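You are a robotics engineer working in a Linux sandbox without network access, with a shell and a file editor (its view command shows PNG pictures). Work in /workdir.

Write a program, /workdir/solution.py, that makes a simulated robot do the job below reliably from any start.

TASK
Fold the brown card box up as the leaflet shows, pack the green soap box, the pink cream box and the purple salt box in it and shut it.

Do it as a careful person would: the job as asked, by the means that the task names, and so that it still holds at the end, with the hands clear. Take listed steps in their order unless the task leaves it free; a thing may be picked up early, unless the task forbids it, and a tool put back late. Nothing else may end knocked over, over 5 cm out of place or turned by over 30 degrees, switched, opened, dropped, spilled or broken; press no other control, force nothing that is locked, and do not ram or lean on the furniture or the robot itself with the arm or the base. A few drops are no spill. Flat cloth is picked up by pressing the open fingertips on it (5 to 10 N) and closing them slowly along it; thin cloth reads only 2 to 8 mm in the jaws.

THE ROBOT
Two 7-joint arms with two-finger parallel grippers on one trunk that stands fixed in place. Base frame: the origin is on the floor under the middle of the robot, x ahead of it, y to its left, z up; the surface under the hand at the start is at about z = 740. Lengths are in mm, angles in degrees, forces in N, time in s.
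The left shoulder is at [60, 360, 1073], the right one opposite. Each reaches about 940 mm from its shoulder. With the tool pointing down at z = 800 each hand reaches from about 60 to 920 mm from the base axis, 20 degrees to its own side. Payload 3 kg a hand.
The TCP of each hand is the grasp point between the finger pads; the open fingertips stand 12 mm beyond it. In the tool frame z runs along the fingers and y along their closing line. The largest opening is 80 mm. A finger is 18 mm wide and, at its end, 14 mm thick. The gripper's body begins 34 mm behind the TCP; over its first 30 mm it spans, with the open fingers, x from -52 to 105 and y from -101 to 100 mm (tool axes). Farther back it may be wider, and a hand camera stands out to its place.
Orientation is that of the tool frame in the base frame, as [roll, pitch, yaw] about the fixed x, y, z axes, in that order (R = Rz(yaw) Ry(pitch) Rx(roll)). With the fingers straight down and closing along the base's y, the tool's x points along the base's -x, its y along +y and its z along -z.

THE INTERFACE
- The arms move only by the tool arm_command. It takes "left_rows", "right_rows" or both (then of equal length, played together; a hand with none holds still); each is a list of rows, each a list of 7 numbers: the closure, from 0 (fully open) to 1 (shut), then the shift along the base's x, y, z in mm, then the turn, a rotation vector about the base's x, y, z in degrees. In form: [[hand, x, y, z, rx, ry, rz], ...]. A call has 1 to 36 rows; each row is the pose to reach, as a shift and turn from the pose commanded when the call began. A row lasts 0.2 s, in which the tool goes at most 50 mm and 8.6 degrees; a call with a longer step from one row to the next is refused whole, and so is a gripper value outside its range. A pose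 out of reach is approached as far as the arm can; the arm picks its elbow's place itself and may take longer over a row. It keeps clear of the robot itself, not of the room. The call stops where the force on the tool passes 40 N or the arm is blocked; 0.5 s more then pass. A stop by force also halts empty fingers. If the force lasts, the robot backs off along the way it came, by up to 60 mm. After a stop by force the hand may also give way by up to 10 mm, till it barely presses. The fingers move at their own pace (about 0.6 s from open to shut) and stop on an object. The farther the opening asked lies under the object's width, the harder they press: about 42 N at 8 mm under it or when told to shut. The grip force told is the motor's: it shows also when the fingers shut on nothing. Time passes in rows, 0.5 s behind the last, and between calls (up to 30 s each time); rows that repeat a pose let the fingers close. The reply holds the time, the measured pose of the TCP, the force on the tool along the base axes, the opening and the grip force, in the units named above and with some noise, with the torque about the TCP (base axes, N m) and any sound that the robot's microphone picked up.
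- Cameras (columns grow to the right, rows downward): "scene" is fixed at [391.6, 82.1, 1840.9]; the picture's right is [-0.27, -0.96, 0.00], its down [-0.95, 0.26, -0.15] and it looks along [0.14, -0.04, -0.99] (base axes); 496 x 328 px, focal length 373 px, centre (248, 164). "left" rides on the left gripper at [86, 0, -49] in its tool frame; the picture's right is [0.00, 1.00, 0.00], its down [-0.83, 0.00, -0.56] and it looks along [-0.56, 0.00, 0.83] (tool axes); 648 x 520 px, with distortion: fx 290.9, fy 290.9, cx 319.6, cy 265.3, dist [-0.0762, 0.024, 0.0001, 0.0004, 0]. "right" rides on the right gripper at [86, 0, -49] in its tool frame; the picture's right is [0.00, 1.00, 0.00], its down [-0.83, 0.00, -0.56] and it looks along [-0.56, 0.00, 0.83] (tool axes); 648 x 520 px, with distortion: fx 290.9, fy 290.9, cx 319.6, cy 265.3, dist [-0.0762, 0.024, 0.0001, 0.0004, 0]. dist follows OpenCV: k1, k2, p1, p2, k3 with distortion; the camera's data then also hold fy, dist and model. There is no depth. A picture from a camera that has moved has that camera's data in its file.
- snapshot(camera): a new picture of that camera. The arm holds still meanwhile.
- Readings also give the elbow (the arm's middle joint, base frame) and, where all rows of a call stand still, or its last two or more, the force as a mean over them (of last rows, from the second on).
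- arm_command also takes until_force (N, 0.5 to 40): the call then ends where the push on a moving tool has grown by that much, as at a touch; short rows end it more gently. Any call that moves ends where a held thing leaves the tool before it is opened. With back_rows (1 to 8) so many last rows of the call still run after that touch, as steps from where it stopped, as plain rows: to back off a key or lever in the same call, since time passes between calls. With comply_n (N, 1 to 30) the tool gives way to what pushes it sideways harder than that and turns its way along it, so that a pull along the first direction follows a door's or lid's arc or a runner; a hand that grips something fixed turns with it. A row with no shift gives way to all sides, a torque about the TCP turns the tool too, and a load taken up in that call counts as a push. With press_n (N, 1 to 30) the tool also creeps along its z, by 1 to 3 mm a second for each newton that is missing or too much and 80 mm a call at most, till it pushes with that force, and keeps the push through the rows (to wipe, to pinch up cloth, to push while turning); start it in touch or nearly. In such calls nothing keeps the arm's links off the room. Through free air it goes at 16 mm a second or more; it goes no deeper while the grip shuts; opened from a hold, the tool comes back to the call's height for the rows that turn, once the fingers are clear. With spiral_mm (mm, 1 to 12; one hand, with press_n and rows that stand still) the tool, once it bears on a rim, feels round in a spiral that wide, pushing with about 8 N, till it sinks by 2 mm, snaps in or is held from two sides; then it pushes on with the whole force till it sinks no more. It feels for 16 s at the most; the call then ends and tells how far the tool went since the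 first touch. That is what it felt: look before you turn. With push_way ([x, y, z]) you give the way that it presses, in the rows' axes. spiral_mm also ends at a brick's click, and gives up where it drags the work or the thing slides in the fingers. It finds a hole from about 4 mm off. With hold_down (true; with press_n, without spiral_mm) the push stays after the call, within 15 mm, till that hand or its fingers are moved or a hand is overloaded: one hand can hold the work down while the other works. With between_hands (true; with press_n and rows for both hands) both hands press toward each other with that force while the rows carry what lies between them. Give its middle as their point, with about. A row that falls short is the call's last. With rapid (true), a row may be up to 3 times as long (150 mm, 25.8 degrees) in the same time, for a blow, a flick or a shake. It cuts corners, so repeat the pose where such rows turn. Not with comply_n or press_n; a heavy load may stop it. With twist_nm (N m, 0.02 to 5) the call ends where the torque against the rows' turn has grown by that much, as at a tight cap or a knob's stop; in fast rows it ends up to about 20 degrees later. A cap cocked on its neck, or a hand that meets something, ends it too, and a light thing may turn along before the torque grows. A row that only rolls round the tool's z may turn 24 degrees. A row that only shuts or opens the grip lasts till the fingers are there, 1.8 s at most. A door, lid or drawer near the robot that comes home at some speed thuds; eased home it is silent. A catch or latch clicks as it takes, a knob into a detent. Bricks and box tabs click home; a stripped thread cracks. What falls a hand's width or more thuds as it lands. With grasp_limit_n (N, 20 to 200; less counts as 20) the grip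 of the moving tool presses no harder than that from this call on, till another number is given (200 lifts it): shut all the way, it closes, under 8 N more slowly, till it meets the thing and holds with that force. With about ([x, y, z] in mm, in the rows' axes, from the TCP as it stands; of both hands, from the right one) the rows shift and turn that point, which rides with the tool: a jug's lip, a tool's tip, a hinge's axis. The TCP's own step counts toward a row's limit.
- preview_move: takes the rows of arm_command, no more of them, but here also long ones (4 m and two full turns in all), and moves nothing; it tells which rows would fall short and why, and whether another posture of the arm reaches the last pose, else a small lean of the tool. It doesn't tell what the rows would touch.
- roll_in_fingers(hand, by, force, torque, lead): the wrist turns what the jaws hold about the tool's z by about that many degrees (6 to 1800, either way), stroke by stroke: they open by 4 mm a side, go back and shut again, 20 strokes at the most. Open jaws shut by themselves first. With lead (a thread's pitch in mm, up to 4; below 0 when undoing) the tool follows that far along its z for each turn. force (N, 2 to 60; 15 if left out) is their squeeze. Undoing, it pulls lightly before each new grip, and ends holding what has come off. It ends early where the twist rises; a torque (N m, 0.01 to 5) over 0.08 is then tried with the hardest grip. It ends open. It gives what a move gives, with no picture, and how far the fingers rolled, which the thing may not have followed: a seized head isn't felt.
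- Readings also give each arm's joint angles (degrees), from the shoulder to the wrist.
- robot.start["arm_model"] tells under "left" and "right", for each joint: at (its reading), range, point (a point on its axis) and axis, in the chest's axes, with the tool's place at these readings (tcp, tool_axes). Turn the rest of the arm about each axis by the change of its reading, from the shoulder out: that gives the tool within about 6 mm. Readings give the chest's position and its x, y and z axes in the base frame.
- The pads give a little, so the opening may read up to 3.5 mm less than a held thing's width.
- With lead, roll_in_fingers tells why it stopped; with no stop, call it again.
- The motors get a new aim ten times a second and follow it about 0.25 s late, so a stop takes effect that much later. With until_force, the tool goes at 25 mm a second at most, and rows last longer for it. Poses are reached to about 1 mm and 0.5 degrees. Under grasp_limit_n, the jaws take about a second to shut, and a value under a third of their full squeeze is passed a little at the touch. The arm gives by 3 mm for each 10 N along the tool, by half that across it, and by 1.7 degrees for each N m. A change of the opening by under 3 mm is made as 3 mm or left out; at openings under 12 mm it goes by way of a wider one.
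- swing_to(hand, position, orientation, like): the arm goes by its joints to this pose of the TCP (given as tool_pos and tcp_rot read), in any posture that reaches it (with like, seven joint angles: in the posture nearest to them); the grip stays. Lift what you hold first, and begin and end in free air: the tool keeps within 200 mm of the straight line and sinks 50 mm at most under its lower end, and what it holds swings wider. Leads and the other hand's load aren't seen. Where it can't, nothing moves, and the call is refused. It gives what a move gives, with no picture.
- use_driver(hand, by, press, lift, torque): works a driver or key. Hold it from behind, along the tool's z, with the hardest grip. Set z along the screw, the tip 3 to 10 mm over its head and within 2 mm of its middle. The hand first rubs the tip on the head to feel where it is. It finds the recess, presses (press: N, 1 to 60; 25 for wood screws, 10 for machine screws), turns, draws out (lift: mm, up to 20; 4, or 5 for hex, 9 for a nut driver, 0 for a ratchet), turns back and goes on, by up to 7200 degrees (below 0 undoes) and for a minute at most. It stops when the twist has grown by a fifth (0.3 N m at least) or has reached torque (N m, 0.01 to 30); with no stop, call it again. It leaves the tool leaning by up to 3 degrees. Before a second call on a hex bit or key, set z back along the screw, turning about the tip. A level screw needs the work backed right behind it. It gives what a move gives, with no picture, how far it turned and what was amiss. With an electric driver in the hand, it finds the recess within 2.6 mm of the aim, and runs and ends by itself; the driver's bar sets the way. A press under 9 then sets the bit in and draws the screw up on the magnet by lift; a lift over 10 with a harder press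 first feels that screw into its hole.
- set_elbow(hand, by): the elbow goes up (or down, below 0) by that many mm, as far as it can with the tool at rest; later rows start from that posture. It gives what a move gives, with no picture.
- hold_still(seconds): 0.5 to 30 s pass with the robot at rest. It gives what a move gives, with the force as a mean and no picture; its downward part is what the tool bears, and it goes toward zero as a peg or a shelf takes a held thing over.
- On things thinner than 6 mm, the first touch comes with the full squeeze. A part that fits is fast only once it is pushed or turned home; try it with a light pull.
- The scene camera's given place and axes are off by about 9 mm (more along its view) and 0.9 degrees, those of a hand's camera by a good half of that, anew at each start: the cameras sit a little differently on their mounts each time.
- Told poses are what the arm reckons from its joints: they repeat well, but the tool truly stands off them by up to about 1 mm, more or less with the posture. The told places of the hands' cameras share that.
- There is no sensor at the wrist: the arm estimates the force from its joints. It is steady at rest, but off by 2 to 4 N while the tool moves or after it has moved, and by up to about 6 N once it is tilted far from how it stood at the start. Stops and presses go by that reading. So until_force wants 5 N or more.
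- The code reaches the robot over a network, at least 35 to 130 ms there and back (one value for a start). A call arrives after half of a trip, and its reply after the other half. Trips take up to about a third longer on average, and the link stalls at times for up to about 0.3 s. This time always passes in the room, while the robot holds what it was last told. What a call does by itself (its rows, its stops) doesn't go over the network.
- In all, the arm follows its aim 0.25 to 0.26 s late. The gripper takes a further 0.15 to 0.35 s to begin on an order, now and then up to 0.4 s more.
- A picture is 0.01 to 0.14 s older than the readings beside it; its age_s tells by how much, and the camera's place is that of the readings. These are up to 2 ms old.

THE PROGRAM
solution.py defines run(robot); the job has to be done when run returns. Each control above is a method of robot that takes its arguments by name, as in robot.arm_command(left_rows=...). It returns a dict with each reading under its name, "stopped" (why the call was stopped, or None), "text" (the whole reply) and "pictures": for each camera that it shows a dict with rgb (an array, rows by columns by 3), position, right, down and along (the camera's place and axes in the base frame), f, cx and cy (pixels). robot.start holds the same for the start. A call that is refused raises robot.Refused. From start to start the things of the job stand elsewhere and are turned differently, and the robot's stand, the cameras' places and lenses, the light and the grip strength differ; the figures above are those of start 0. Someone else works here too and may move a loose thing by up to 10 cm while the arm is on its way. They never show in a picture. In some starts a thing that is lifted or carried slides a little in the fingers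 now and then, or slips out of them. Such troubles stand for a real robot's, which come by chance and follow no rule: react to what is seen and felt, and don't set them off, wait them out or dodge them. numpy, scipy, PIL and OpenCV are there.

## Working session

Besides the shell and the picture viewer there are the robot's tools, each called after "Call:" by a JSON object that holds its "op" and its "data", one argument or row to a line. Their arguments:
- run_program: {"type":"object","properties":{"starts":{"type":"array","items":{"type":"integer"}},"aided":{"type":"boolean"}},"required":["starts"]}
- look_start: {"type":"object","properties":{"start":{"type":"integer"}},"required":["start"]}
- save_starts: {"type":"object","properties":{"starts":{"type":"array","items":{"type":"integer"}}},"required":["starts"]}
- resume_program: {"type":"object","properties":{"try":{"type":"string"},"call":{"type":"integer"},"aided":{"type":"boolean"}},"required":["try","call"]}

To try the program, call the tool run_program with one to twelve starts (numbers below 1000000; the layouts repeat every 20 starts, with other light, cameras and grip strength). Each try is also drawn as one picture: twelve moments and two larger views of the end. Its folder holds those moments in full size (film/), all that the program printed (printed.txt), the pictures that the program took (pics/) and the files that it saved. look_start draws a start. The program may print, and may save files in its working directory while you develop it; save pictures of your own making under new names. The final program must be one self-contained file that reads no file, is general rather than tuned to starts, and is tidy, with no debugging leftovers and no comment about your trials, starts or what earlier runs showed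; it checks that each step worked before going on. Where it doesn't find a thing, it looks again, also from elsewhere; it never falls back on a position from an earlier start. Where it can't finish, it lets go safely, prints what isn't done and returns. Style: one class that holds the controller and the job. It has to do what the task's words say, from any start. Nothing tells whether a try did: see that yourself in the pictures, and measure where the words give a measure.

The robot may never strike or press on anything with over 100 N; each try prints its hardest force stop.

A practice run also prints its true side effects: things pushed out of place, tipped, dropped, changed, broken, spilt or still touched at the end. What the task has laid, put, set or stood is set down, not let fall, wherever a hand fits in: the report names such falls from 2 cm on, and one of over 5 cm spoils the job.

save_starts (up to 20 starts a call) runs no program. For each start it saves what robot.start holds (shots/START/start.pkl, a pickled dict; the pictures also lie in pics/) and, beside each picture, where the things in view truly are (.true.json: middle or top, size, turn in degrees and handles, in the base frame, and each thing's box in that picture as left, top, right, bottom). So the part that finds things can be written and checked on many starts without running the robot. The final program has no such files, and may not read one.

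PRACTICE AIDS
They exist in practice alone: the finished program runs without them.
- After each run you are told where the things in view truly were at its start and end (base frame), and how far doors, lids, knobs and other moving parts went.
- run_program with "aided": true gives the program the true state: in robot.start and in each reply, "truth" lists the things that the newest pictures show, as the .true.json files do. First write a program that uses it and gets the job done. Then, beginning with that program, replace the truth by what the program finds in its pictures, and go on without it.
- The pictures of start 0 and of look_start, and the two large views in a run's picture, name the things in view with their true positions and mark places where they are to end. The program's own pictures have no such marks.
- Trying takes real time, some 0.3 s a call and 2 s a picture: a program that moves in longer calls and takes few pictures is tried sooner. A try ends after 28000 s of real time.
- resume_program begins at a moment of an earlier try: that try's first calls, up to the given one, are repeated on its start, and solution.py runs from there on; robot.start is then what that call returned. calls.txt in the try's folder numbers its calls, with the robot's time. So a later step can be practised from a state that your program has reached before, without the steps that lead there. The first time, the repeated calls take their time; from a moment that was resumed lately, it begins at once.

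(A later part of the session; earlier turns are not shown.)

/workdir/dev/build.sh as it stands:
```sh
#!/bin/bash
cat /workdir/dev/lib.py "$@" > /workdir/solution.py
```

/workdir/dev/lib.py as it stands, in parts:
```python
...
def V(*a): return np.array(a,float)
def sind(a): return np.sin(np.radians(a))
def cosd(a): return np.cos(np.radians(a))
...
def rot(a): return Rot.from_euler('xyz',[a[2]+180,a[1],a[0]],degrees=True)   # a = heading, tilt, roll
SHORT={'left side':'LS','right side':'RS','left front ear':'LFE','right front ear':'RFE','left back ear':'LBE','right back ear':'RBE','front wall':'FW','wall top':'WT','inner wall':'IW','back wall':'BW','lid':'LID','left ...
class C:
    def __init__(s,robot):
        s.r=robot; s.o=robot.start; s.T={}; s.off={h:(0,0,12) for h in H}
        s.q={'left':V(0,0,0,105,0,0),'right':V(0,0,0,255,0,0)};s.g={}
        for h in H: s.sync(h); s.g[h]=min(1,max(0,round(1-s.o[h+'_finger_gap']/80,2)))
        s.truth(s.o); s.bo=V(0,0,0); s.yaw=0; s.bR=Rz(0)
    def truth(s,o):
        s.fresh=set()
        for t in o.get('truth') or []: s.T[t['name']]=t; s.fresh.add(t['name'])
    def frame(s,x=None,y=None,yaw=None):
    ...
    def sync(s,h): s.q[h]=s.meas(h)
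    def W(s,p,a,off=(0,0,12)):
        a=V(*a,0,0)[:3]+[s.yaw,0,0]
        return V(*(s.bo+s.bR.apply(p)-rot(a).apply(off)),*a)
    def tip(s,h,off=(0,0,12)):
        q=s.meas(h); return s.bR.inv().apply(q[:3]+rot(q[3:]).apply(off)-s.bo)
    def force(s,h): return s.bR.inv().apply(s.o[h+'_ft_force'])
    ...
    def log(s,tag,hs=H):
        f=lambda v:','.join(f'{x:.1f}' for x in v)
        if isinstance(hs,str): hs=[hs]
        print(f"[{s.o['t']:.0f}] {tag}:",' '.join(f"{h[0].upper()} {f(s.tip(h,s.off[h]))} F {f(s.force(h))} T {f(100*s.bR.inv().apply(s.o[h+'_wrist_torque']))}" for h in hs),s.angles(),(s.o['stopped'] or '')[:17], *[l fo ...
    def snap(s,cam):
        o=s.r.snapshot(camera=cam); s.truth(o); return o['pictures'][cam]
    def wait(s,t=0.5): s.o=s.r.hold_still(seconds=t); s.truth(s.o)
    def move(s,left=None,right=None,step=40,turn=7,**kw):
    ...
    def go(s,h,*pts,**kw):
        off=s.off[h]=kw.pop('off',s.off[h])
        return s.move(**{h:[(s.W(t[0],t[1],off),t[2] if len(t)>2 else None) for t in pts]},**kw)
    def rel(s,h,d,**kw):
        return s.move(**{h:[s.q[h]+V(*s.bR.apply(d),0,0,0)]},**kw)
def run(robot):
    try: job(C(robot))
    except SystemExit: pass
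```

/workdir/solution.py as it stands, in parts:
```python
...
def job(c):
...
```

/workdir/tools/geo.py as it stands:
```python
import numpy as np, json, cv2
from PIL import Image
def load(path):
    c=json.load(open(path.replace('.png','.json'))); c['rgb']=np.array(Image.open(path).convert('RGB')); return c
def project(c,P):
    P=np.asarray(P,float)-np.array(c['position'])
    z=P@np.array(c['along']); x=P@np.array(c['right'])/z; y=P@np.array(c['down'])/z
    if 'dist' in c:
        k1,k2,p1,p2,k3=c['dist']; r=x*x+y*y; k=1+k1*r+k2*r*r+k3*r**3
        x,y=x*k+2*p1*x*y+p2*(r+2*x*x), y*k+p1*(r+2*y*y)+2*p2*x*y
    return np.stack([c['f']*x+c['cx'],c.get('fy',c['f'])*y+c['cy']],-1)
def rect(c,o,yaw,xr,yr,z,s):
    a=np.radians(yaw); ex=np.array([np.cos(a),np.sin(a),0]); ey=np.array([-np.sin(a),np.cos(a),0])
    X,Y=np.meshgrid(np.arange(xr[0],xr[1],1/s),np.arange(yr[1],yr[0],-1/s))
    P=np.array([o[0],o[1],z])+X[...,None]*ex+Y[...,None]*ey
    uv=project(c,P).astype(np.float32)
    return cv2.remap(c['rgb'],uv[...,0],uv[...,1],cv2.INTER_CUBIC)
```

View /workdir/view/a.png

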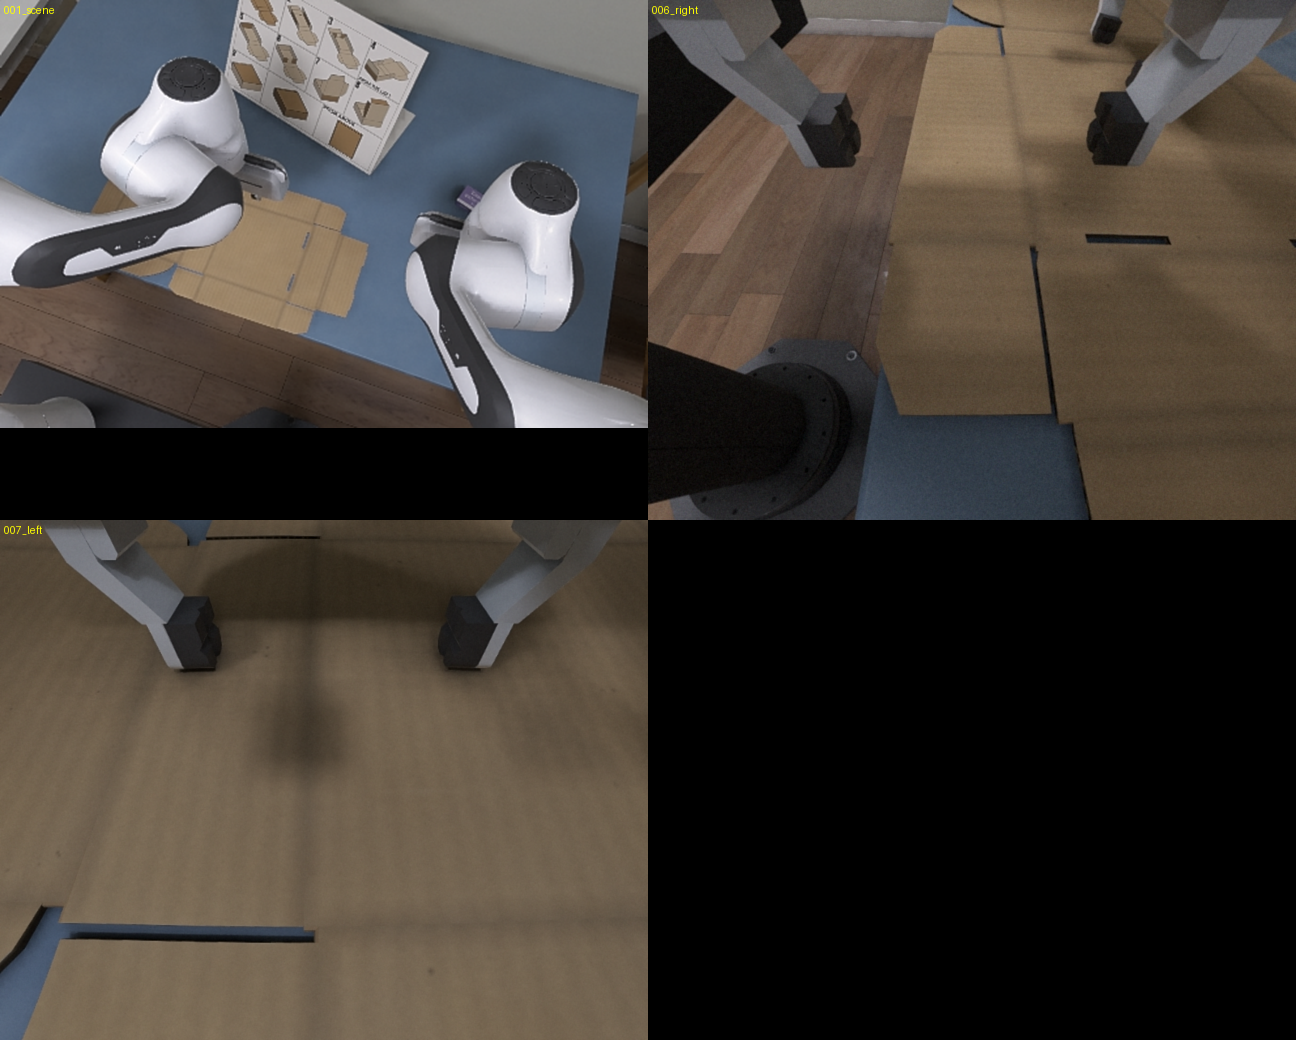

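```bash
cd /workdir && cat > tools/rectall.py <<'E'
import sys; sys.path.insert(0,'/workdir/tools')
from geo import *
ims=[]
for s in range(20):
    c=load(f'/workdir/shots/{s}/pics/000_scene.png'); k=0.32
    Y,X=np.meshgrid(700-np.arange(390)/k,1080-np.arange(290)/k)
    uv=project(c,np.stack([X,Y,np.full(X.shape,740.)],-1)).astype(np.float32)
    im=cv2.remap(c['rgb'],uv[...,0],uv[...,1],cv2.INTER_LINEAR)
    for x in range(300,1100,100):
        v=int((1080-x)*k); im[v,::4]=(255,255,0); cv2.putText(im,str(x),(360,v),0,0.35,(255,255,0),1)
    im[::4,int(700*k)]=(255,255,0)
    cv2.putText(im,str(s),(5,20),0,0.6,(255,0,0),2); ims.append(im)
Image.fromarray(np.vstack([np.hstack(ims[i:i+4]) for i in range(0,20,4)])).save('/workdir/view/a.png')
E
python3 tools/rectall.py
```

```text
(no output)
```

View /workdir/view/a.png

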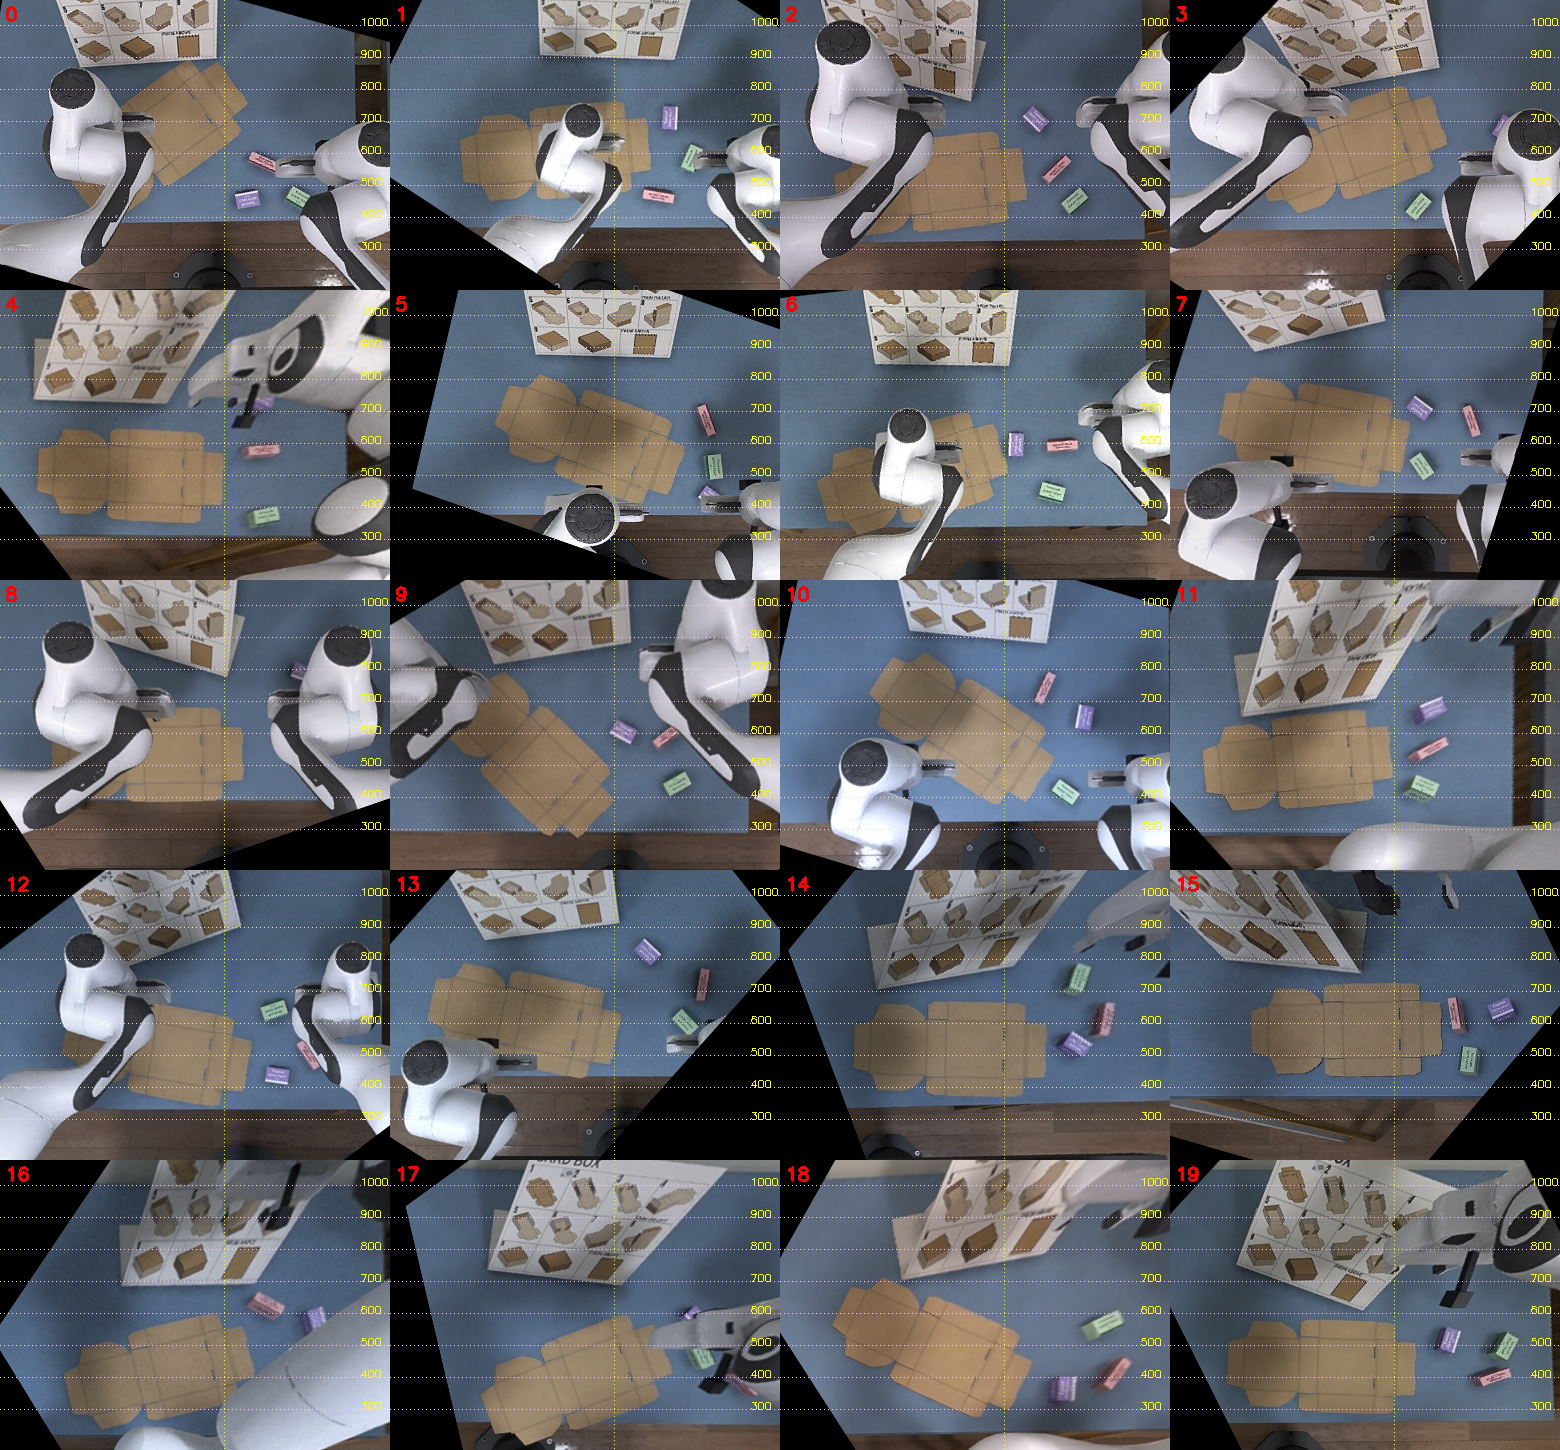

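```bash
cd /workdir
python3 - <<'E'
s=open('/workdir/dev/lib.py').read()
s=s.replace("s.r=robot; s.o","s.r=Count(robot); s.o")
s=s.replace("class C:","""class Count:
    def __init__(s,r): s._r=r; s.n=0; s.start=r.start
    def __getattr__(s,k):
        def f(**a):
            s.n+=1; return getattr(s._r,k)(**a)
        return f
class C:""")
s=s[:s.index("def run(robot):")]+'''def run(robot):
    import pickle
    c=C(robot); marks={}
    if RESUME:
        st=pickle.loads(bytes.fromhex(RESUME[1])); c.r.n=st.pop('n'); c.__dict__.update(st); c.truth(robot.start)
    on=not RESUME
    try:
        for f in STEPS+[None]:
            name=f.__name__ if f else 'end'
            if RESUME and name==RESUME[0]: on=True
            if not on: continue
            marks[name]=pickle.loads(pickle.dumps({**{k:v for k,v in c.__dict__.items() if k!='r'},'n':c.r.n}))
            marks[name]['o']={k:v for k,v in c.o.items() if k not in('pictures','truth')}
            pickle.dump(marks,open('marks.pkl','wb'))
            print(f'--- {name} (call {c.r.n})')
            if f: f(c)
    except SystemExit: pass
'''
open('/workdir/dev/lib.py','w').write(s)
E
cat > dev/build.py <<'E'
"build.py job.py [run mark [step]] : solution.py from lib + job, resuming at a run's mark"
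import sys,glob,pickle
res='None'
if len(sys.argv)>2:
    run=sorted(glob.glob(f'/workdir/runs/{sys.argv[2]}*'))[-1]
    st=pickle.load(open(glob.glob(run+'/**/marks.pkl',recursive=True)[0],'rb'))[sys.argv[3]]
    res=repr((sys.argv[-1],pickle.dumps(st).hex())); print('resume',run.split('/')[-1],st['n'])
open('/workdir/solution.py','w').write(open('/workdir/dev/lib.py').read()+open(sys.argv[1]).read()+f'\nRESUME={res}\n')
E
cat > dev/j1.py <<'E'
HL=(180,-8,0)
def hold(c):
    c.snap('scene'); c.frame()
    c.move(left=[(c.W((0,85,120),HL),0),c.W((0,85,12),HL)],right=[(c.W((-110,-160,200),(270,0,0)),0),c.W((-110,-72,60),(270,0,0))])
    c.go('left',((0,85,-2),HL),step=3,until_force=6); c.log('touch')
    c.rel('left',(0,0,-8),step=4); c.log('press')
    c.snap('right'); c.frame()
def lift(c,s,pre=4,top=55):
    R=(270,0,-s*2); off=(0,-s*40,12); Y=-72
    c.go('right',((s*150,Y,30),R),((s*149,Y,5),R),off=off)
    c.go('right',((s*149,Y,-4),R),step=1.5,until_force=5); c.log('table','right')
    c.rel('right',(0,0,1.2)); c.log('up','right'); z=c.tip('right',off)[2]; print(c.o['right_tcp_rot'])
    p=c.bR.inv().apply(c.q['right'][:3]+rot(c.q['right'][3:]).apply(off)-c.bo); R=tuple(c.q['right'][3:]-[c.yaw,0,0])
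    z=p[2]; r=58.5-pre
    c.go('right',((s*145,Y,z),R),((s*(86.5+r),Y,z),R),step=2); c.log('preload')
    arc=lambda t:((s*(86.5+r*cosd(t)),Y,z+r*sind(t)-0.05*t),R)
    c.go('right',*[arc(t) for t in (3,8,15,25)]); c.log('lift')
    c.go('right',*[arc(t) for t in (35,45,top)]); c.log('lift')
    c.rel('right',(s*25,0,0)); c.log('off')
def liftL(c): lift(c,-1)
def liftR(c):
    c.rel('right',(0,0,40)); lift(c,1)
STEPS=[hold,liftL,liftR]
E
python3 dev/build.py dev/j1.py
```

```text
(no output)
```

Call:
{"op": "run_program", "data": {
  "starts": [8],
  "aided": true
}}

```text
start 8: the program ran to its end; ended at 26 s after 20 calls; force stops 0; side effects: post box is still touched; post box back is still touched; picture: runs/018_start8/film.png
truly, at the start (base frame, mm): brown card box middle [519.0, 142.0, 741.0], turned 1.0 degrees; green soap box middle [564.0, -214.0, 751.0], turned -152.0 degrees; brown card box inside top [519.0, 144.0, 743.0], turned 1.0 degrees; pink cream box middle [545.0, -302.0, 751.0], turned -11.0 degrees; purple salt box middle [765.0, -258.0, 751.0], turned -108.0 degrees; brown card box back wall middle [517.0, 263.0, 741.0], turned to -0.0 degrees (shut 90.0, open 0.0); brown card box right side middle [635.0, 144.0, 741.0], turned to -0.0 degrees (shut 90.0, open 0.0); brown card box right back ear middle [632.0, 262.0, 741.0], turned to 0.0 degrees (shut 90.0, open 0.0); brown card box left side middle [403.0, 140.0, 741.0], turned to -0.0 degrees (shut 90.0, open 0.0); brown card box front wall middle [521.0, 22.0, 741.0], turned to -0.0 degrees (shut 90.0, open 0.0); brown card box left back ear middle [401.0, 258.0, 741.0], turned to 0.0 degrees (shut 90.0, open 0.0); brown card box right front ear middle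 [636.0, 27.0, 741.0], turned to -0.0 degrees (shut 90.0, open 0.0); brown card box inner wall middle [522.0, -43.0, 741.0], turned to -0.0 degrees (shut 90.0, open 0.0); brown card box wall top middle [521.0, -11.0, 741.0], turned to -0.0 degrees (shut 90.0, open 0.0); brown card box left front ear middle [405.0, 23.0, 741.0], turned to -0.0 degrees (shut 90.0, open 0.0); brown card box lid middle [515.0, 379.0, 741.0], turned to 0.0 degrees (shut 90.0, open 0.0)
truly, at the end (base frame, mm): brown card box middle [517.0, 144.0, 741.0], turned 0.0 degrees; green soap box middle [564.0, -214.0, 751.0], turned -152.0 degrees; brown card box inside top [517.0, 146.0, 743.0], turned 0.0 degrees; pink cream box middle [545.0, -302.0, 751.0], turned -11.0 degrees; purple salt box middle [765.0, -258.0, 751.0], turned -108.0 degrees; brown card box back wall middle [516.0, 265.0, 741.0], turned to 0.0 degrees (shut 90.0, open 0.0); brown card box right front ear middle [633.0, 28.0, 742.0], turned to 0.0 degrees (shut 90.0, open 0.0); brown card box right side middle [633.0, 145.0, 742.0], turned to 0.2 degrees (shut 90.0, open 0.0); brown card box right back ear middle [631.0, 263.0, 742.0], turned to 0.0 degrees (shut 90.0, open 0.0); brown card box left back ear middle [400.0, 261.0, 742.0], turned to 0.0 degrees (shut 90.0, open 0.0); brown card box front wall middle [518.0, 23.0, 742.0], turned to 0.0 degrees (shut 90.0, open 0.0); brown card box wall top middle [518.0, -9.0, 742.0], turned to -0.0 degrees (shut 90.0, open 0.0); brown card box left side middle [401.0, 143.0, 742.0], turned to 0.1 degrees (shut 90.0, open 0.0); brown card box lid middle [515.0, 380.0, 741.0], turned to -0.0 degrees (shut 90.0, open 0.0); brown card box inner wall middle [518.0, -41.0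, 742.0], turned to -0.0 degrees (shut 90.0, open 0.0); brown card box right lid wing middle [620.0, 385.0, 742.0], turned to 0.0 degrees (shut 90.0, open 0.0)
truly, parts that move: brown card box back wall turns from 90 (shut) to 0 (open) degrees: -0 at the start, -0 to -0 on the way, 0 at the end; brown card box right side turns from 90 (shut) to 0 (open) degrees: -0 at the start, -0 to 0.2 on the way, 0.2 at the end; brown card box right back ear turns from 90 (shut) to 0 (open) degrees: 0 at the start, 0 to 0 on the way, 0 at the end; brown card box left side turns from 90 (shut) to 0 (open) degrees: -0 at the start, -0 to 0.1 on the way, 0.1 at the end; brown card box front wall turns from 90 (shut) to 0 (open) degrees: -0 at the start, -0 to -0 on the way, 0 at the end; brown card box left back ear turns from 90 (shut) to 0 (open) degrees: 0 at the start, 0 to 0 on the way, 0 at the end; brown card box right front ear turns from 90 (shut) to 0 (open) degrees: -0 at the start, -0 to -0 on the way, 0 at the end; brown card box inner wall turns from 90 (shut) to 0 (open) degrees: -0 at the start, -0 to -0 on the way, -0 at the end
--- hold (call 0)
frame 518.6 142.4 0.97
[6] touch: L 0.1,84.3,4.6 F 1.6,-0.3,2.2 T 2.3,15.0,-7.0 R -110.3,-72.5,60.5 F -0.2,0.1,-0.3 T -3.3,-15.9,-4.0  box=519,142,741 y1 t0 stopped in row 5 
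[7] press: L 0.1,84.3,4.2 F -5.6,0.1,22.1 T -5.9,8.1,-8.0 R -110.5,-72.6,60.6 F -0.4,0.0,-0.4 T -2.3,-17.0,-4.0  box=519,142,741 y1 t0 
frame 519.0 142.4 1.11
--- liftL (call 5)
[10] table: R -149.7,-71.8,0.5 F 0.2,-0.0,1.3 T -0.1,-4.0,3.0  box=519,142,741 y1 t0 stopped in row 6 
[10] up: R -149.5,-72.1,1.6 F 0.9,-0.6,-0.1 T 14.0,1.7,0.0  box=519,142,741 y1 t0 
[-178.1, 0.0, -89.2]
[12] preload: L 0.4,84.3,4.5 F 0.7,-0.0,4.1 T 5.4,21.9,-7.0 R -140.5,-72.0,1.4 F 0.4,1.1,-0.6 T -18.7,15.4,-3.0  box=523,143,741 y2 t0 
[13] lift: L 0.4,84.3,4.5 F 0.6,0.1,4.7 T 4.4,21.9,-5.0 R -135.9,-72.8,23.2 F 1.0,1.4,-0.5 T -17.8,11.3,-5.0  box=523,143,741 y2 t0 
[14] lift: L 0.4,84.3,4.5 F 0.6,-0.0,4.9 T 5.4,19.9,-5.0 R -117.6,-71.9,43.8 F -0.7,0.5,-0.9 T -13.3,-14.7,-13.0  box=523,143,741 y2 t0 
[15] off: L 0.4,84.3,4.5 F 1.1,-0.2,3.9 T 7.4,22.9,-9.0 R -142.3,-73.2,43.3 F 0.0,0.7,0.0 T -4.0,-1.9,-12.0  box=523,143,741 y2 t0 
--- liftR (call 12)
[20] table: R 149.2,-72.1,0.7 F 0.3,1.2,0.6 T -21.0,2.4,6.0  box=523,143,741 y2 t0 stopped in row 6 
[21] up: R 149.3,-72.0,1.6 F 0.7,1.7,0.1 T -16.1,-2.7,18.0  box=523,143,741 y2 t0 
[178.2, -0.1, -88.7]
[22] preload: L 0.3,84.3,4.6 F 1.4,-0.3,1.3 T 7.4,19.9,-15.0 R 141.2,-72.3,1.9 F 1.4,0.8,-0.4 T -11.8,8.2,-11.0  box=517,144,741 y1 t0 
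[24] lift: L 0.3,84.3,4.6 F 1.4,-0.2,1.3 T 7.4,20.9,-14.0 R 136.2,-73.0,23.4 F -0.5,0.9,-0.3 T -7.2,-8.9,-3.0  box=517,144,741 y0 t0 
[25] lift: L 0.3,84.3,4.6 F 1.5,-0.4,1.4 T 8.4,19.8,-14.0 R 117.6,-72.5,44.1 F 0.1,0.5,0.2 T -10.1,-5.8,-11.0  box=517,144,741 y0 t0 
[26] off: L 0.2,84.3,4.6 F 1.2,-0.3,1.4 T 9.2,12.8,-6.0 R 142.2,-72.2,43.9 F -0.4,1.8,0.6 T -12.2,-7.8,-7.0  box=517,144,741 y0 t0 
--- end (call 20)
```

```bash
cd /workdir && python3 - <<'E'
s=open('/workdir/dev/j1.py').read()
s=s.replace("""    c.rel('right',(0,0,1.2)); c.log('up','right');""","""    c.sync('left'); f=c.force('left')[2]; d=(24-f)/2.6
    c.move(left=[c.q['left']+V(*c.bR.apply((-0.25*d+s*1.0,0,-d)),0,0,0)],right=[c.q['right']+V(0,0,0.4,0,0,0)],step=4); c.log('up');""")
open('/workdir/dev/j1.py','w').write(s)
E
python3 dev/build.py dev/j1.py 018 liftL
```

```text
resume 018_start8 5
```

Call:
{"op": "resume_program", "data": {
  "try": "018_start8",
  "call": 5,
  "aided": true
}}

```text
start 8: the program ran to its end; ended at 26 s after 15 calls; force stops 0; side effects: post box is still touched; post box back is still touched; picture: runs/019_start8/film.png
truly, at the start (base frame, mm): brown card box middle [519.0, 142.0, 741.0], turned 1.0 degrees; green soap box middle [564.0, -214.0, 751.0], turned -152.0 degrees; brown card box inside top [519.0, 144.0, 743.0], turned 1.0 degrees; pink cream box middle [545.0, -302.0, 751.0], turned -11.0 degrees; purple salt box middle [765.0, -258.0, 751.0], turned -108.0 degrees; brown card box back wall middle [517.0, 263.0, 741.0], turned to -0.0 degrees (shut 90.0, open 0.0); brown card box right side middle [635.0, 144.0, 741.0], turned to -0.0 degrees (shut 90.0, open 0.0); brown card box right back ear middle [632.0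, 262.0, 741.0], turned to 0.0 degrees (shut 90.0, open 0.0); brown card box left side middle [403.0, 140.0, 741.0], turned to -0.0 degrees (shut 90.0, open 0.0); brown card box front wall middle [521.0, 22.0, 741.0], turned to -0.0 degrees (shut 90.0, open 0.0); brown card box left back ear middle [401.0, 258.0, 741.0], turned to 0.0 degrees (shut 90.0, open 0.0); brown card box right front ear middle [636.0, 27.0, 741.0], turned to -0.0 degrees (shut 90.0, open 0.0); brown card box inner wall middle [522.0, -43.0, 741.0], turned to -0.0 degrees (shut 90.0, open 0.0); brown card box wall top middle [521.0, -11.0, 741.0], turned to -0.0 degrees (shut 90.0, open 0.0); brown card box left front ear middle [405.0, 23.0, 741.0], turned to -0.0 degrees (shut 90.0, open 0.0); brown card box lid middle [515.0, 379.0, 741.0], turned to 0.0 degrees (shut 90.0, open 0.0)
truly, at the end (base frame, mm): brown card box middle [520.0, 141.0, 741.0], turned 1.0 degrees; green soap box middle [564.0, -214.0, 751.0], turned -152.0 degrees; brown card box inside top [520.0, 143.0, 743.0], turned 1.0 degrees; pink cream box middle [545.0, -302.0, 751.0], turned -11.0 degrees; purple salt box middle [765.0, -258.0, 751.0], turned -108.0 degrees; brown card box back wall middle [518.0, 262.0, 741.0], turned to 0.0 degrees (shut 90.0, open 0.0); brown card box right front ear middle [636.0, 25.0, 742.0], turned to -0.0 degrees (shut 90.0, open 0.0); brown card box right side middle [635.0, 143.0, 741.0], turned to 0.0 degrees (shut 90.0, open 0.0); brown card box left back ear middle [403.0, 258.0, 742.0], turned to 0.0 degrees (shut 90.0, open 0.0); brown card box right back ear middle [634.0, 260.0, 741.0], turned to 0.0 degrees (shut 90.0, open 0.0); brown card box front wall middle [521.0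, 21.0, 742.0], turned to -0.0 degrees (shut 90.0, open 0.0); brown card box wall top middle [521.0, -12.0, 742.0], turned to -0.0 degrees (shut 90.0, open 0.0); brown card box left side middle [404.0, 140.0, 742.0], turned to 0.0 degrees (shut 90.0, open 0.0); brown card box lid middle [517.0, 378.0, 742.0], turned to 0.0 degrees (shut 90.0, open 0.0); brown card box inner wall middle [521.0, -44.0, 742.0], turned to -0.0 degrees (shut 90.0, open 0.0); brown card box left lid wing middle [412.0, 380.0, 742.0], turned to 0.0 degrees (shut 90.0, open 0.0)
truly, parts that move: brown card box back wall turns from 90 (shut) to 0 (open) degrees: -0 at the start, -0 to -0 on the way, 0 at the end; brown card box right side turns from 90 (shut) to 0 (open) degrees: -0 at the start, -0 to 0.9 on the way, 0 at the end; brown card box right back ear turns from 90 (shut) to 0 (open) degrees: 0 at the start, 0 to 0 on the way, 0 at the end; brown card box left side turns from 90 (shut) to 0 (open) degrees: -0 at the start, -0 to -0 on the way, 0 at the end; brown card box front wall turns from 90 (shut) to 0 (open) degrees: -0 at the start, -0 to -0 on the way, -0 at the end; brown card box left back ear turns from 90 (shut) to 0 (open) degrees: 0 at the start, 0 to 0 on the way, 0 at the end; brown card box right front ear turns from 90 (shut) to 0 (open) degrees: -0 at the start, -0 to -0 on the way, -0 at the end; brown card box inner wall turns from 90 (shut) to 0 (open) degrees: -0 at the start, -0 to -0 on the way, -0 at the end
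--- liftL (call 5)
[10] table: R -149.4,-72.1,0.4 F 0.4,-0.3,1.1 T -0.1,-3.0,-8.0  box=519,142,741 y1 t0 stopped in row 6 
[11] up: L -0.2,84.2,4.3 F -0.6,0.8,21.1 T 17.0,-1.3,-7.0 R -149.8,-72.2,0.4 F -0.0,-0.1,0.8 T 1.9,-3.0,-8.0  box=519,142,741 y1 t0 
[-178.0, 0.0, -89.2]
[12] preload: L 0.2,84.2,4.3 F 1.3,0.9,19.9 T 19.0,-0.4,1.0 R -143.6,-72.6,0.8 F -4.9,-1.2,1.5 T -18.6,19.4,-4.0  box=520,142,741 y1 t0 
[14] lift: L 0.7,84.0,4.0 F 2.1,0.9,20.7 T 21.9,-4.4,13.0 R -136.2,-72.7,22.2 F 0.0,0.8,-1.1 T -13.1,-6.7,-3.0  box=521,142,741 y1 t0 
[15] lift: L 0.7,84.0,4.0 F 1.8,0.4,21.1 T 22.9,-3.4,13.0 R -117.7,-72.0,42.8 F 0.3,0.6,-0.1 T -13.0,2.3,-16.0  box=521,142,741 y1 t0 
[16] off: L 0.7,84.0,4.0 F 2.5,0.4,20.1 T 25.9,-4.5,8.0 R -143.1,-72.7,42.4 F 0.4,0.2,0.0 T -3.9,3.1,-10.0  box=521,142,741 y1 t0 
--- liftR (call 12)
[20] table: R 148.8,-71.7,0.8 F -1.1,1.2,0.4 T -16.0,-1.7,-2.0  box=521,142,741 y1 t0 stopped in row 6 
[21] up: L 0.6,84.1,4.0 F -6.6,2.1,22.6 T 7.1,4.9,-14.0 R 148.5,-71.8,0.9 F -0.7,1.3,-0.3 T -18.1,-3.7,-4.0  box=521,142,741 y1 t0 
[178.2, -0.2, -88.8]
[23] preload: L 0.7,83.7,4.0 F -6.5,1.3,23.0 T 11.1,6.8,-25.0 R 144.5,-74.0,2.2 F 7.6,-0.1,-1.3 T -13.2,-10.7,-20.0  box=520,142,741 y1 t0 
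[24] lift: L 0.9,83.5,4.3 F -6.0,0.8,22.7 T 10.1,4.8,-34.0 R 135.7,-72.4,22.9 F 0.7,1.9,-0.9 T -26.8,11.5,-16.0  box=519,141,741 y1 t0 
[25] lift: L 0.9,83.5,4.3 F -5.6,0.6,22.6 T 9.1,6.8,-34.0 R 117.8,-72.2,43.4 F -1.1,0.1,0.3 T -8.1,-3.8,-3.0  box=520,141,741 y1 t0 
[26] off: L 1.0,83.5,4.3 F -5.6,0.8,22.4 T 10.1,4.8,-33.0 R 142.5,-72.6,42.6 F -0.4,-0.2,-0.2 T -3.9,7.1,-7.0  box=520,141,741 y1 t0 
--- end (call 20)
```

```bash
cd /workdir
cat > dev/j1.py <<'E'
HL=(180,-8,0)
def hold(c):
    c.snap('scene'); c.frame()
    c.move(left=[(c.W((0,85,120),HL),0),c.W((0,85,12),HL)],right=[(c.W((-110,-160,200),(270,0,0)),0),c.W((-110,-72,60),(270,0,0))])
    c.go('left',((0,85,-2),HL),step=3,until_force=6); c.log('touch')
    c.rel('left',(0,0,-8),step=4); c.log('press')
    c.snap('right'); c.frame()
def cmd(c,h):
    return c.bR.inv().apply(c.q[h][:3]+rot(c.q[h][3:]).apply(c.off[h])-c.bo), tuple(c.q[h][3:]-[c.yaw,0,0])
def lift(c,s,pre=7,top=55):
    R=(270,0,s*1.5); off=(0,s*14,12); Y=-72
    c.go('right',((s*150,Y,60),R,1),((s*148,Y,20),R),((s*148,Y,5),R),off=off)
    c.go('right',((s*148,Y,-2),R),step=1.5,until_force=5); c.log('table','right')
    c.sync('left'); f=c.force('left')[2]; d=(24-f)/2.6
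    c.move(left=[c.q['left']+V(*c.bR.apply((-0.25*d+s*1.0,0,-d)),0,0,0)],right=[c.q['right']+V(0,0,0.4,0,0,0)],step=4); c.log('up')
    p,R=cmd(c,'right'); z=p[2]; r=58.5-pre
    c.go('right',((s*145,Y,z),R),((s*(86.5+r),Y,z-(1.0 if s>0 else -0.5)),R),step=3); c.log('preload')
    arc=lambda t:((s*(86.5+r*cosd(t)),Y,z+58*sind(t)-0.1*t),R)
    c.go('right',*[arc(t) for t in (3,8,15,25)]); c.log('lift')
    c.go('right',*[arc(t) for t in (35,45,top)]); c.log('lift')
    c.rel('right',(s*25,0,0)); c.log('off')
def liftL(c): lift(c,-1)
def liftR(c):
    c.rel('right',(0,0,40)); c.frame(); lift(c,1)
STEPS=[hold,liftL,liftR]
E
python3 dev/build.py dev/j1.py 018 liftL
```

```text
resume 018_start8 5
```

Call:
{"op": "resume_program", "data": {
  "try": "018_start8",
  "call": 5,
  "aided": true
}}

```text
start 8: the program ran to its end; ended at 27 s after 15 calls; force stops 0; side effects: post box is still touched; post box back is still touched; picture: runs/020_start8/film.png
truly, at the start (base frame, mm): brown card box middle [519.0, 142.0, 741.0], turned 1.0 degrees; green soap box middle [564.0, -214.0, 751.0], turned -152.0 degrees; brown card box inside top [519.0, 144.0, 743.0], turned 1.0 degrees; pink cream box middle [545.0, -302.0, 751.0], turned -11.0 degrees; purple salt box middle [765.0, -258.0, 751.0], turned -108.0 degrees; brown card box back wall middle [517.0, 263.0, 741.0], turned to -0.0 degrees (shut 90.0, open 0.0); brown card box right side middle [635.0, 144.0, 741.0], turned to -0.0 degrees (shut 90.0, open 0.0); brown card box right back ear middle [632.0, 262.0, 741.0], turned to 0.0 degrees (shut 90.0, open 0.0); brown card box left side middle [403.0, 140.0, 741.0], turned to -0.0 degrees (shut 90.0, open 0.0); brown card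 box front wall middle [521.0, 22.0, 741.0], turned to -0.0 degrees (shut 90.0, open 0.0); brown card box left back ear middle [401.0, 258.0, 741.0], turned to 0.0 degrees (shut 90.0, open 0.0); brown card box right front ear middle [636.0, 27.0, 741.0], turned to -0.0 degrees (shut 90.0, open 0.0); brown card box inner wall middle [522.0, -43.0, 741.0], turned to -0.0 degrees (shut 90.0, open 0.0); brown card box wall top middle [521.0, -11.0, 741.0], turned to -0.0 degrees (shut 90.0, open 0.0); brown card box left front ear middle [405.0, 23.0, 741.0], turned to -0.0 degrees (shut 90.0, open 0.0); brown card box lid middle [515.0, 379.0, 741.0], turned to 0.0 degrees (shut 90.0, open 0.0)
truly, at the end (base frame, mm): brown card box middle [520.0, 142.0, 741.0], turned 1.0 degrees; green soap box middle [564.0, -214.0, 751.0], turned -152.0 degrees; brown card box inside top [520.0, 144.0, 743.0], turned 1.0 degrees; pink cream box middle [545.0, -302.0, 751.0], turned -11.0 degrees; purple salt box middle [765.0, -258.0, 751.0], turned -108.0 degrees; brown card box back wall middle [519.0, 263.0, 741.0], turned to 0.0 degrees (shut 90.0, open 0.0); brown card box right front ear middle [636.0, 26.0, 751.0], turned to -0.0 degrees (shut 90.0, open 0.0); brown card box right side middle [634.0, 143.0, 751.0], turned to 19.1 degrees (shut 90.0, open 0.0); brown card box right back ear middle [633.0, 261.0, 751.0], turned to 0.1 degrees (shut 90.0, open 0.0); brown card box left back ear middle [405.0, 259.0, 750.0], turned to 0.0 degrees (shut 90.0, open 0.0); brown card box left side middle [406.0, 141.0, 750.0], turned to 17.9 degrees (shut 90.0, open 0.0); brown card box lid middle [518.0, 378.0, 742.0], turned to 0.0 degrees (shut 90.0, open 0.0); brown card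 box front wall middle [522.0, 21.0, 742.0], turned to -0.0 degrees (shut 90.0, open 0.0); brown card box wall top middle [522.0, -11.0, 742.0], turned to -0.0 degrees (shut 90.0, open 0.0); brown card box right lid wing middle [622.0, 383.0, 742.0], turned to 0.0 degrees (shut 90.0, open 0.0); brown card box left lid wing middle [413.0, 381.0, 742.0], turned to 0.0 degrees (shut 90.0, open 0.0)
truly, parts that move: brown card box back wall turns from 90 (shut) to 0 (open) degrees: -0 at the start, -0 to 0.1 on the way, 0 at the end; brown card box right side turns from 90 (shut) to 0 (open) degrees: -0 at the start, -0 to 47.9 on the way, 19.1 at the end; brown card box right back ear turns from 90 (shut) to 0 (open) degrees: 0 at the start, 0 to 0.1 on the way, 0.1 at the end; brown card box left side turns from 90 (shut) to 0 (open) degrees: -0 at the start, -0 to 45.6 on the way, 17.9 at the end; brown card box front wall turns from 90 (shut) to 0 (open) degrees: -0 at the start, -0 to -0 on the way, -0 at the end; brown card box left back ear turns from 90 (shut) to 0 (open) degrees: 0 at the start, 0 to 0 on the way, 0 at the end; brown card box right front ear turns from 90 (shut) to 0 (open) degrees: -0 at the start, -0 to -0 on the way, -0 at the end; brown card box inner wall turns from 90 (shut) to 0 (open) degrees: -0 at the start, -0 to -0 on the way, -0 at the end
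--- liftL (call 5)
[10] table: R -148.8,-73.2,-0.7 F 0.2,0.1,0.3 T 4.9,-3.1,-2.0  box=519,142,741 y1 t0 
[11] up: L -0.1,84.1,4.3 F -3.5,0.6,21.9 T -4.9,4.1,-9.0 R -148.5,-72.9,-1.4 F -0.0,-0.2,0.1 T 3.0,-2.1,-2.0  box=519,142,741 y1 t0 
[12] preload: L 1.5,84.4,4.2 F 0.4,1.2,20.2 T 14.0,-1.3,9.0 R -141.1,-73.5,-1.1 F -5.5,-1.4,0.8 T -18.8,10.4,-14.0  box=521,143,741 y1 t0 
[14] lift: L 2.1,84.2,4.1 F 2.0,0.9,19.7 T 14.0,-2.3,17.0 R -136.1,-74.1,18.2 F -5.8,-1.9,-3.5 T -14.8,8.3,-6.0 LS=20 box=522,142,741 y2 t0 
[15] lift: L 2.7,84.5,4.1 F 4.2,1.5,18.6 T 14.9,-5.3,24.0 R -120.6,-73.9,40.1 F -9.1,-6.4,4.0 T -11.9,5.2,-12.0 LS=46 box=523,143,741 y2 t0 
[16] off: L 2.7,84.5,4.1 F 3.7,1.4,19.1 T 16.9,-4.3,20.0 R -141.2,-72.6,40.9 F 0.5,0.4,0.3 T -2.0,2.0,-11.0 LS=18 box=523,143,741 y2 t0 
--- liftR (call 12)
frame 523.2 142.6 1.82
[21] table: R 147.7,-72.7,0.2 F -1.1,0.3,4.3 T -10.0,-0.7,-8.0 LS=18 box=523,143,741 y2 t0 
[22] up: L -0.5,84.4,4.0 F -0.9,2.5,25.5 T 12.9,-4.4,17.0 R 147.5,-72.8,0.2 F 0.5,1.1,2.5 T -8.1,-3.7,-10.0 LS=18 box=523,143,741 y2 t0 
[23] preload: L -0.8,84.1,4.0 F -2.0,2.6,26.2 T 9.1,3.7,3.0 R 141.4,-74.0,0.3 F 8.8,-0.1,2.1 T -20.2,-7.4,-3.0 LS=18 box=522,143,741 y1 t0 
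[25] lift: L -1.1,84.0,4.1 F -2.2,2.9,26.1 T 7.2,6.8,-32.0 R 135.4,-75.5,19.9 F 7.8,-2.1,-2.9 T -10.7,-22.7,-12.0 LS=18 RS=20 box=521,142,741 y1 t0 
[26] lift: L -1.3,84.0,4.1 F -1.9,2.6,25.8 T 8.3,9.7,-38.0 R 120.0,-75.5,43.4 F 8.8,-2.2,3.3 T -16.2,-7.5,-1.0 LS=18 RS=48 box=520,142,741 y1 t0 
[27] off: L -1.3,84.0,4.1 F -2.1,2.6,25.9 T 8.2,7.7,-35.0 R 139.7,-72.6,41.2 F -0.8,0.2,0.9 T -10.8,6.3,-2.0 LS=18 RS=19 box=520,142,741 y1 t0 
--- end (call 20)
```

```bash
cd /workdir
cat > dev/j1.py <<'E'
HL=(180,-8,0)
def hold(c):
    c.snap('scene'); c.frame()
    c.move(left=[(c.W((0,85,120),HL),0),c.W((0,85,12),HL)],right=[(c.W((-110,-160,200),(270,0,0)),0),c.W((-110,-72,60),(270,0,0))])
    c.go('left',((0,85,-2),HL),step=3,until_force=6); c.log('touch')
    c.rel('left',(0,0,-8),step=4); c.log('press')
    c.snap('right'); c.frame()
def cmd(c,h):
    return c.bR.inv().apply(c.q[h][:3]+rot(c.q[h][3:]).apply(c.off[h])-c.bo), tuple(c.q[h][3:]-[c.yaw,0,0])
def settle(c,h,o,p,R,bias):
    "folder h down to the table at p, holder o pressing again"
    c.go(h,((*p,20),R),((*p,4),R))
    c.go(h,((*p,-3),R),step=1.5,until_force=5); c.log('table',h)
    w={h:[c.q[h]+V(0,0,0.4,0,0,0)]}
    if c.o['stopped']:
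        c.sync(o); f=c.force(o)[2]; d=(24-f)/2.6
        w[o]=[c.q[o]+V(*c.bR.apply(V(-0.25*d,0,-d)+bias),0,0,0)]
    c.move(**w,step=4); c.log('up')
    return cmd(c,h)[0][2]
def side(c,s,pre=7):
    c.frame()
    R=(270,0,s*1.5); off=(0,s*14,12); Y=-72; x=(86.5)
    c.go('right',((s*150,Y,85),R,1),off=off)
    z=settle(c,'right','left',(s*148,Y),R,V(s,0,0)); r=58.5-pre
    arc=lambda t:((s*(x+r*cosd(t)),Y,z+58*sind(t)-0.1*t),R)
    c.go('right',((s*145,Y,z),R),((s*(x+r),Y,z-(1.0 if s>0 else -0.5)),R),arc(0.1),*[arc(t) for t in (3,8,15,25,35,45)],step=10); c.log('lift')
    R2=(270,10,0)
    def arc(t):
        if t<=90: return ((s*(x+57*cosd(t)+1.5*sind(t)),Y,58.5*sind(t)-10),R2)
        return ((s*(x+48.5*cosd(t)+1.5*sind(t)),Y,1.5+48.5*sind(t)-1.5*cosd(t)),R2)
    c.go('right',((s*150,Y,38),R),((s*150,Y,7),R2),((s*143,Y,7),R2),*[arc(t) for t in (20,28,38,50,62,75,90,105,120,135)],step=20); c.log('over')
    c.wait(5)
    c.go('right',*[arc(t) for t in (120,105,90)],((s*112,Y,50),R2),((s*112,Y,85),R2)); c.log('back')
def sideL(c): side(c,-1)
def sideR(c): side(c,1)
def ear(c,s):
    c.frame()
    R=(270,25,0); g=1-36/80
    c.go('right',((s*138,-124,90),R,g),((s*138,-124,40),R),((s*86,-124,40),R),off=(0,0,12),step=25); c.log('in')
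    c.go('right',((s*86,-52,40),R),step=20); c.log('along')
    c.go('right',((s*89,-52,40),R,1-14/80),((s*89,-52,40),R),((s*89,-52,40),R)); c.log('squeeze')
    c.wait(2.5); c.log('held')
    c.go('right',((s*86,-52,40),R,g),((s*86,-52,40),R),((s*86,-52,40),R),((s*86,-75,40),R),((s*86,-85,90),R),step=25); c.log('out')
def earR(c): ear(c,1)
def earL(c): ear(c,-1); c.snap('right'); c.snap('scene'); c.log('ears')
STEPS=[hold,sideL,sideR,earR,earL]
E
python3 dev/build.py dev/j1.py 018 liftL sideL
```

```text
resume 018_start8 5
```

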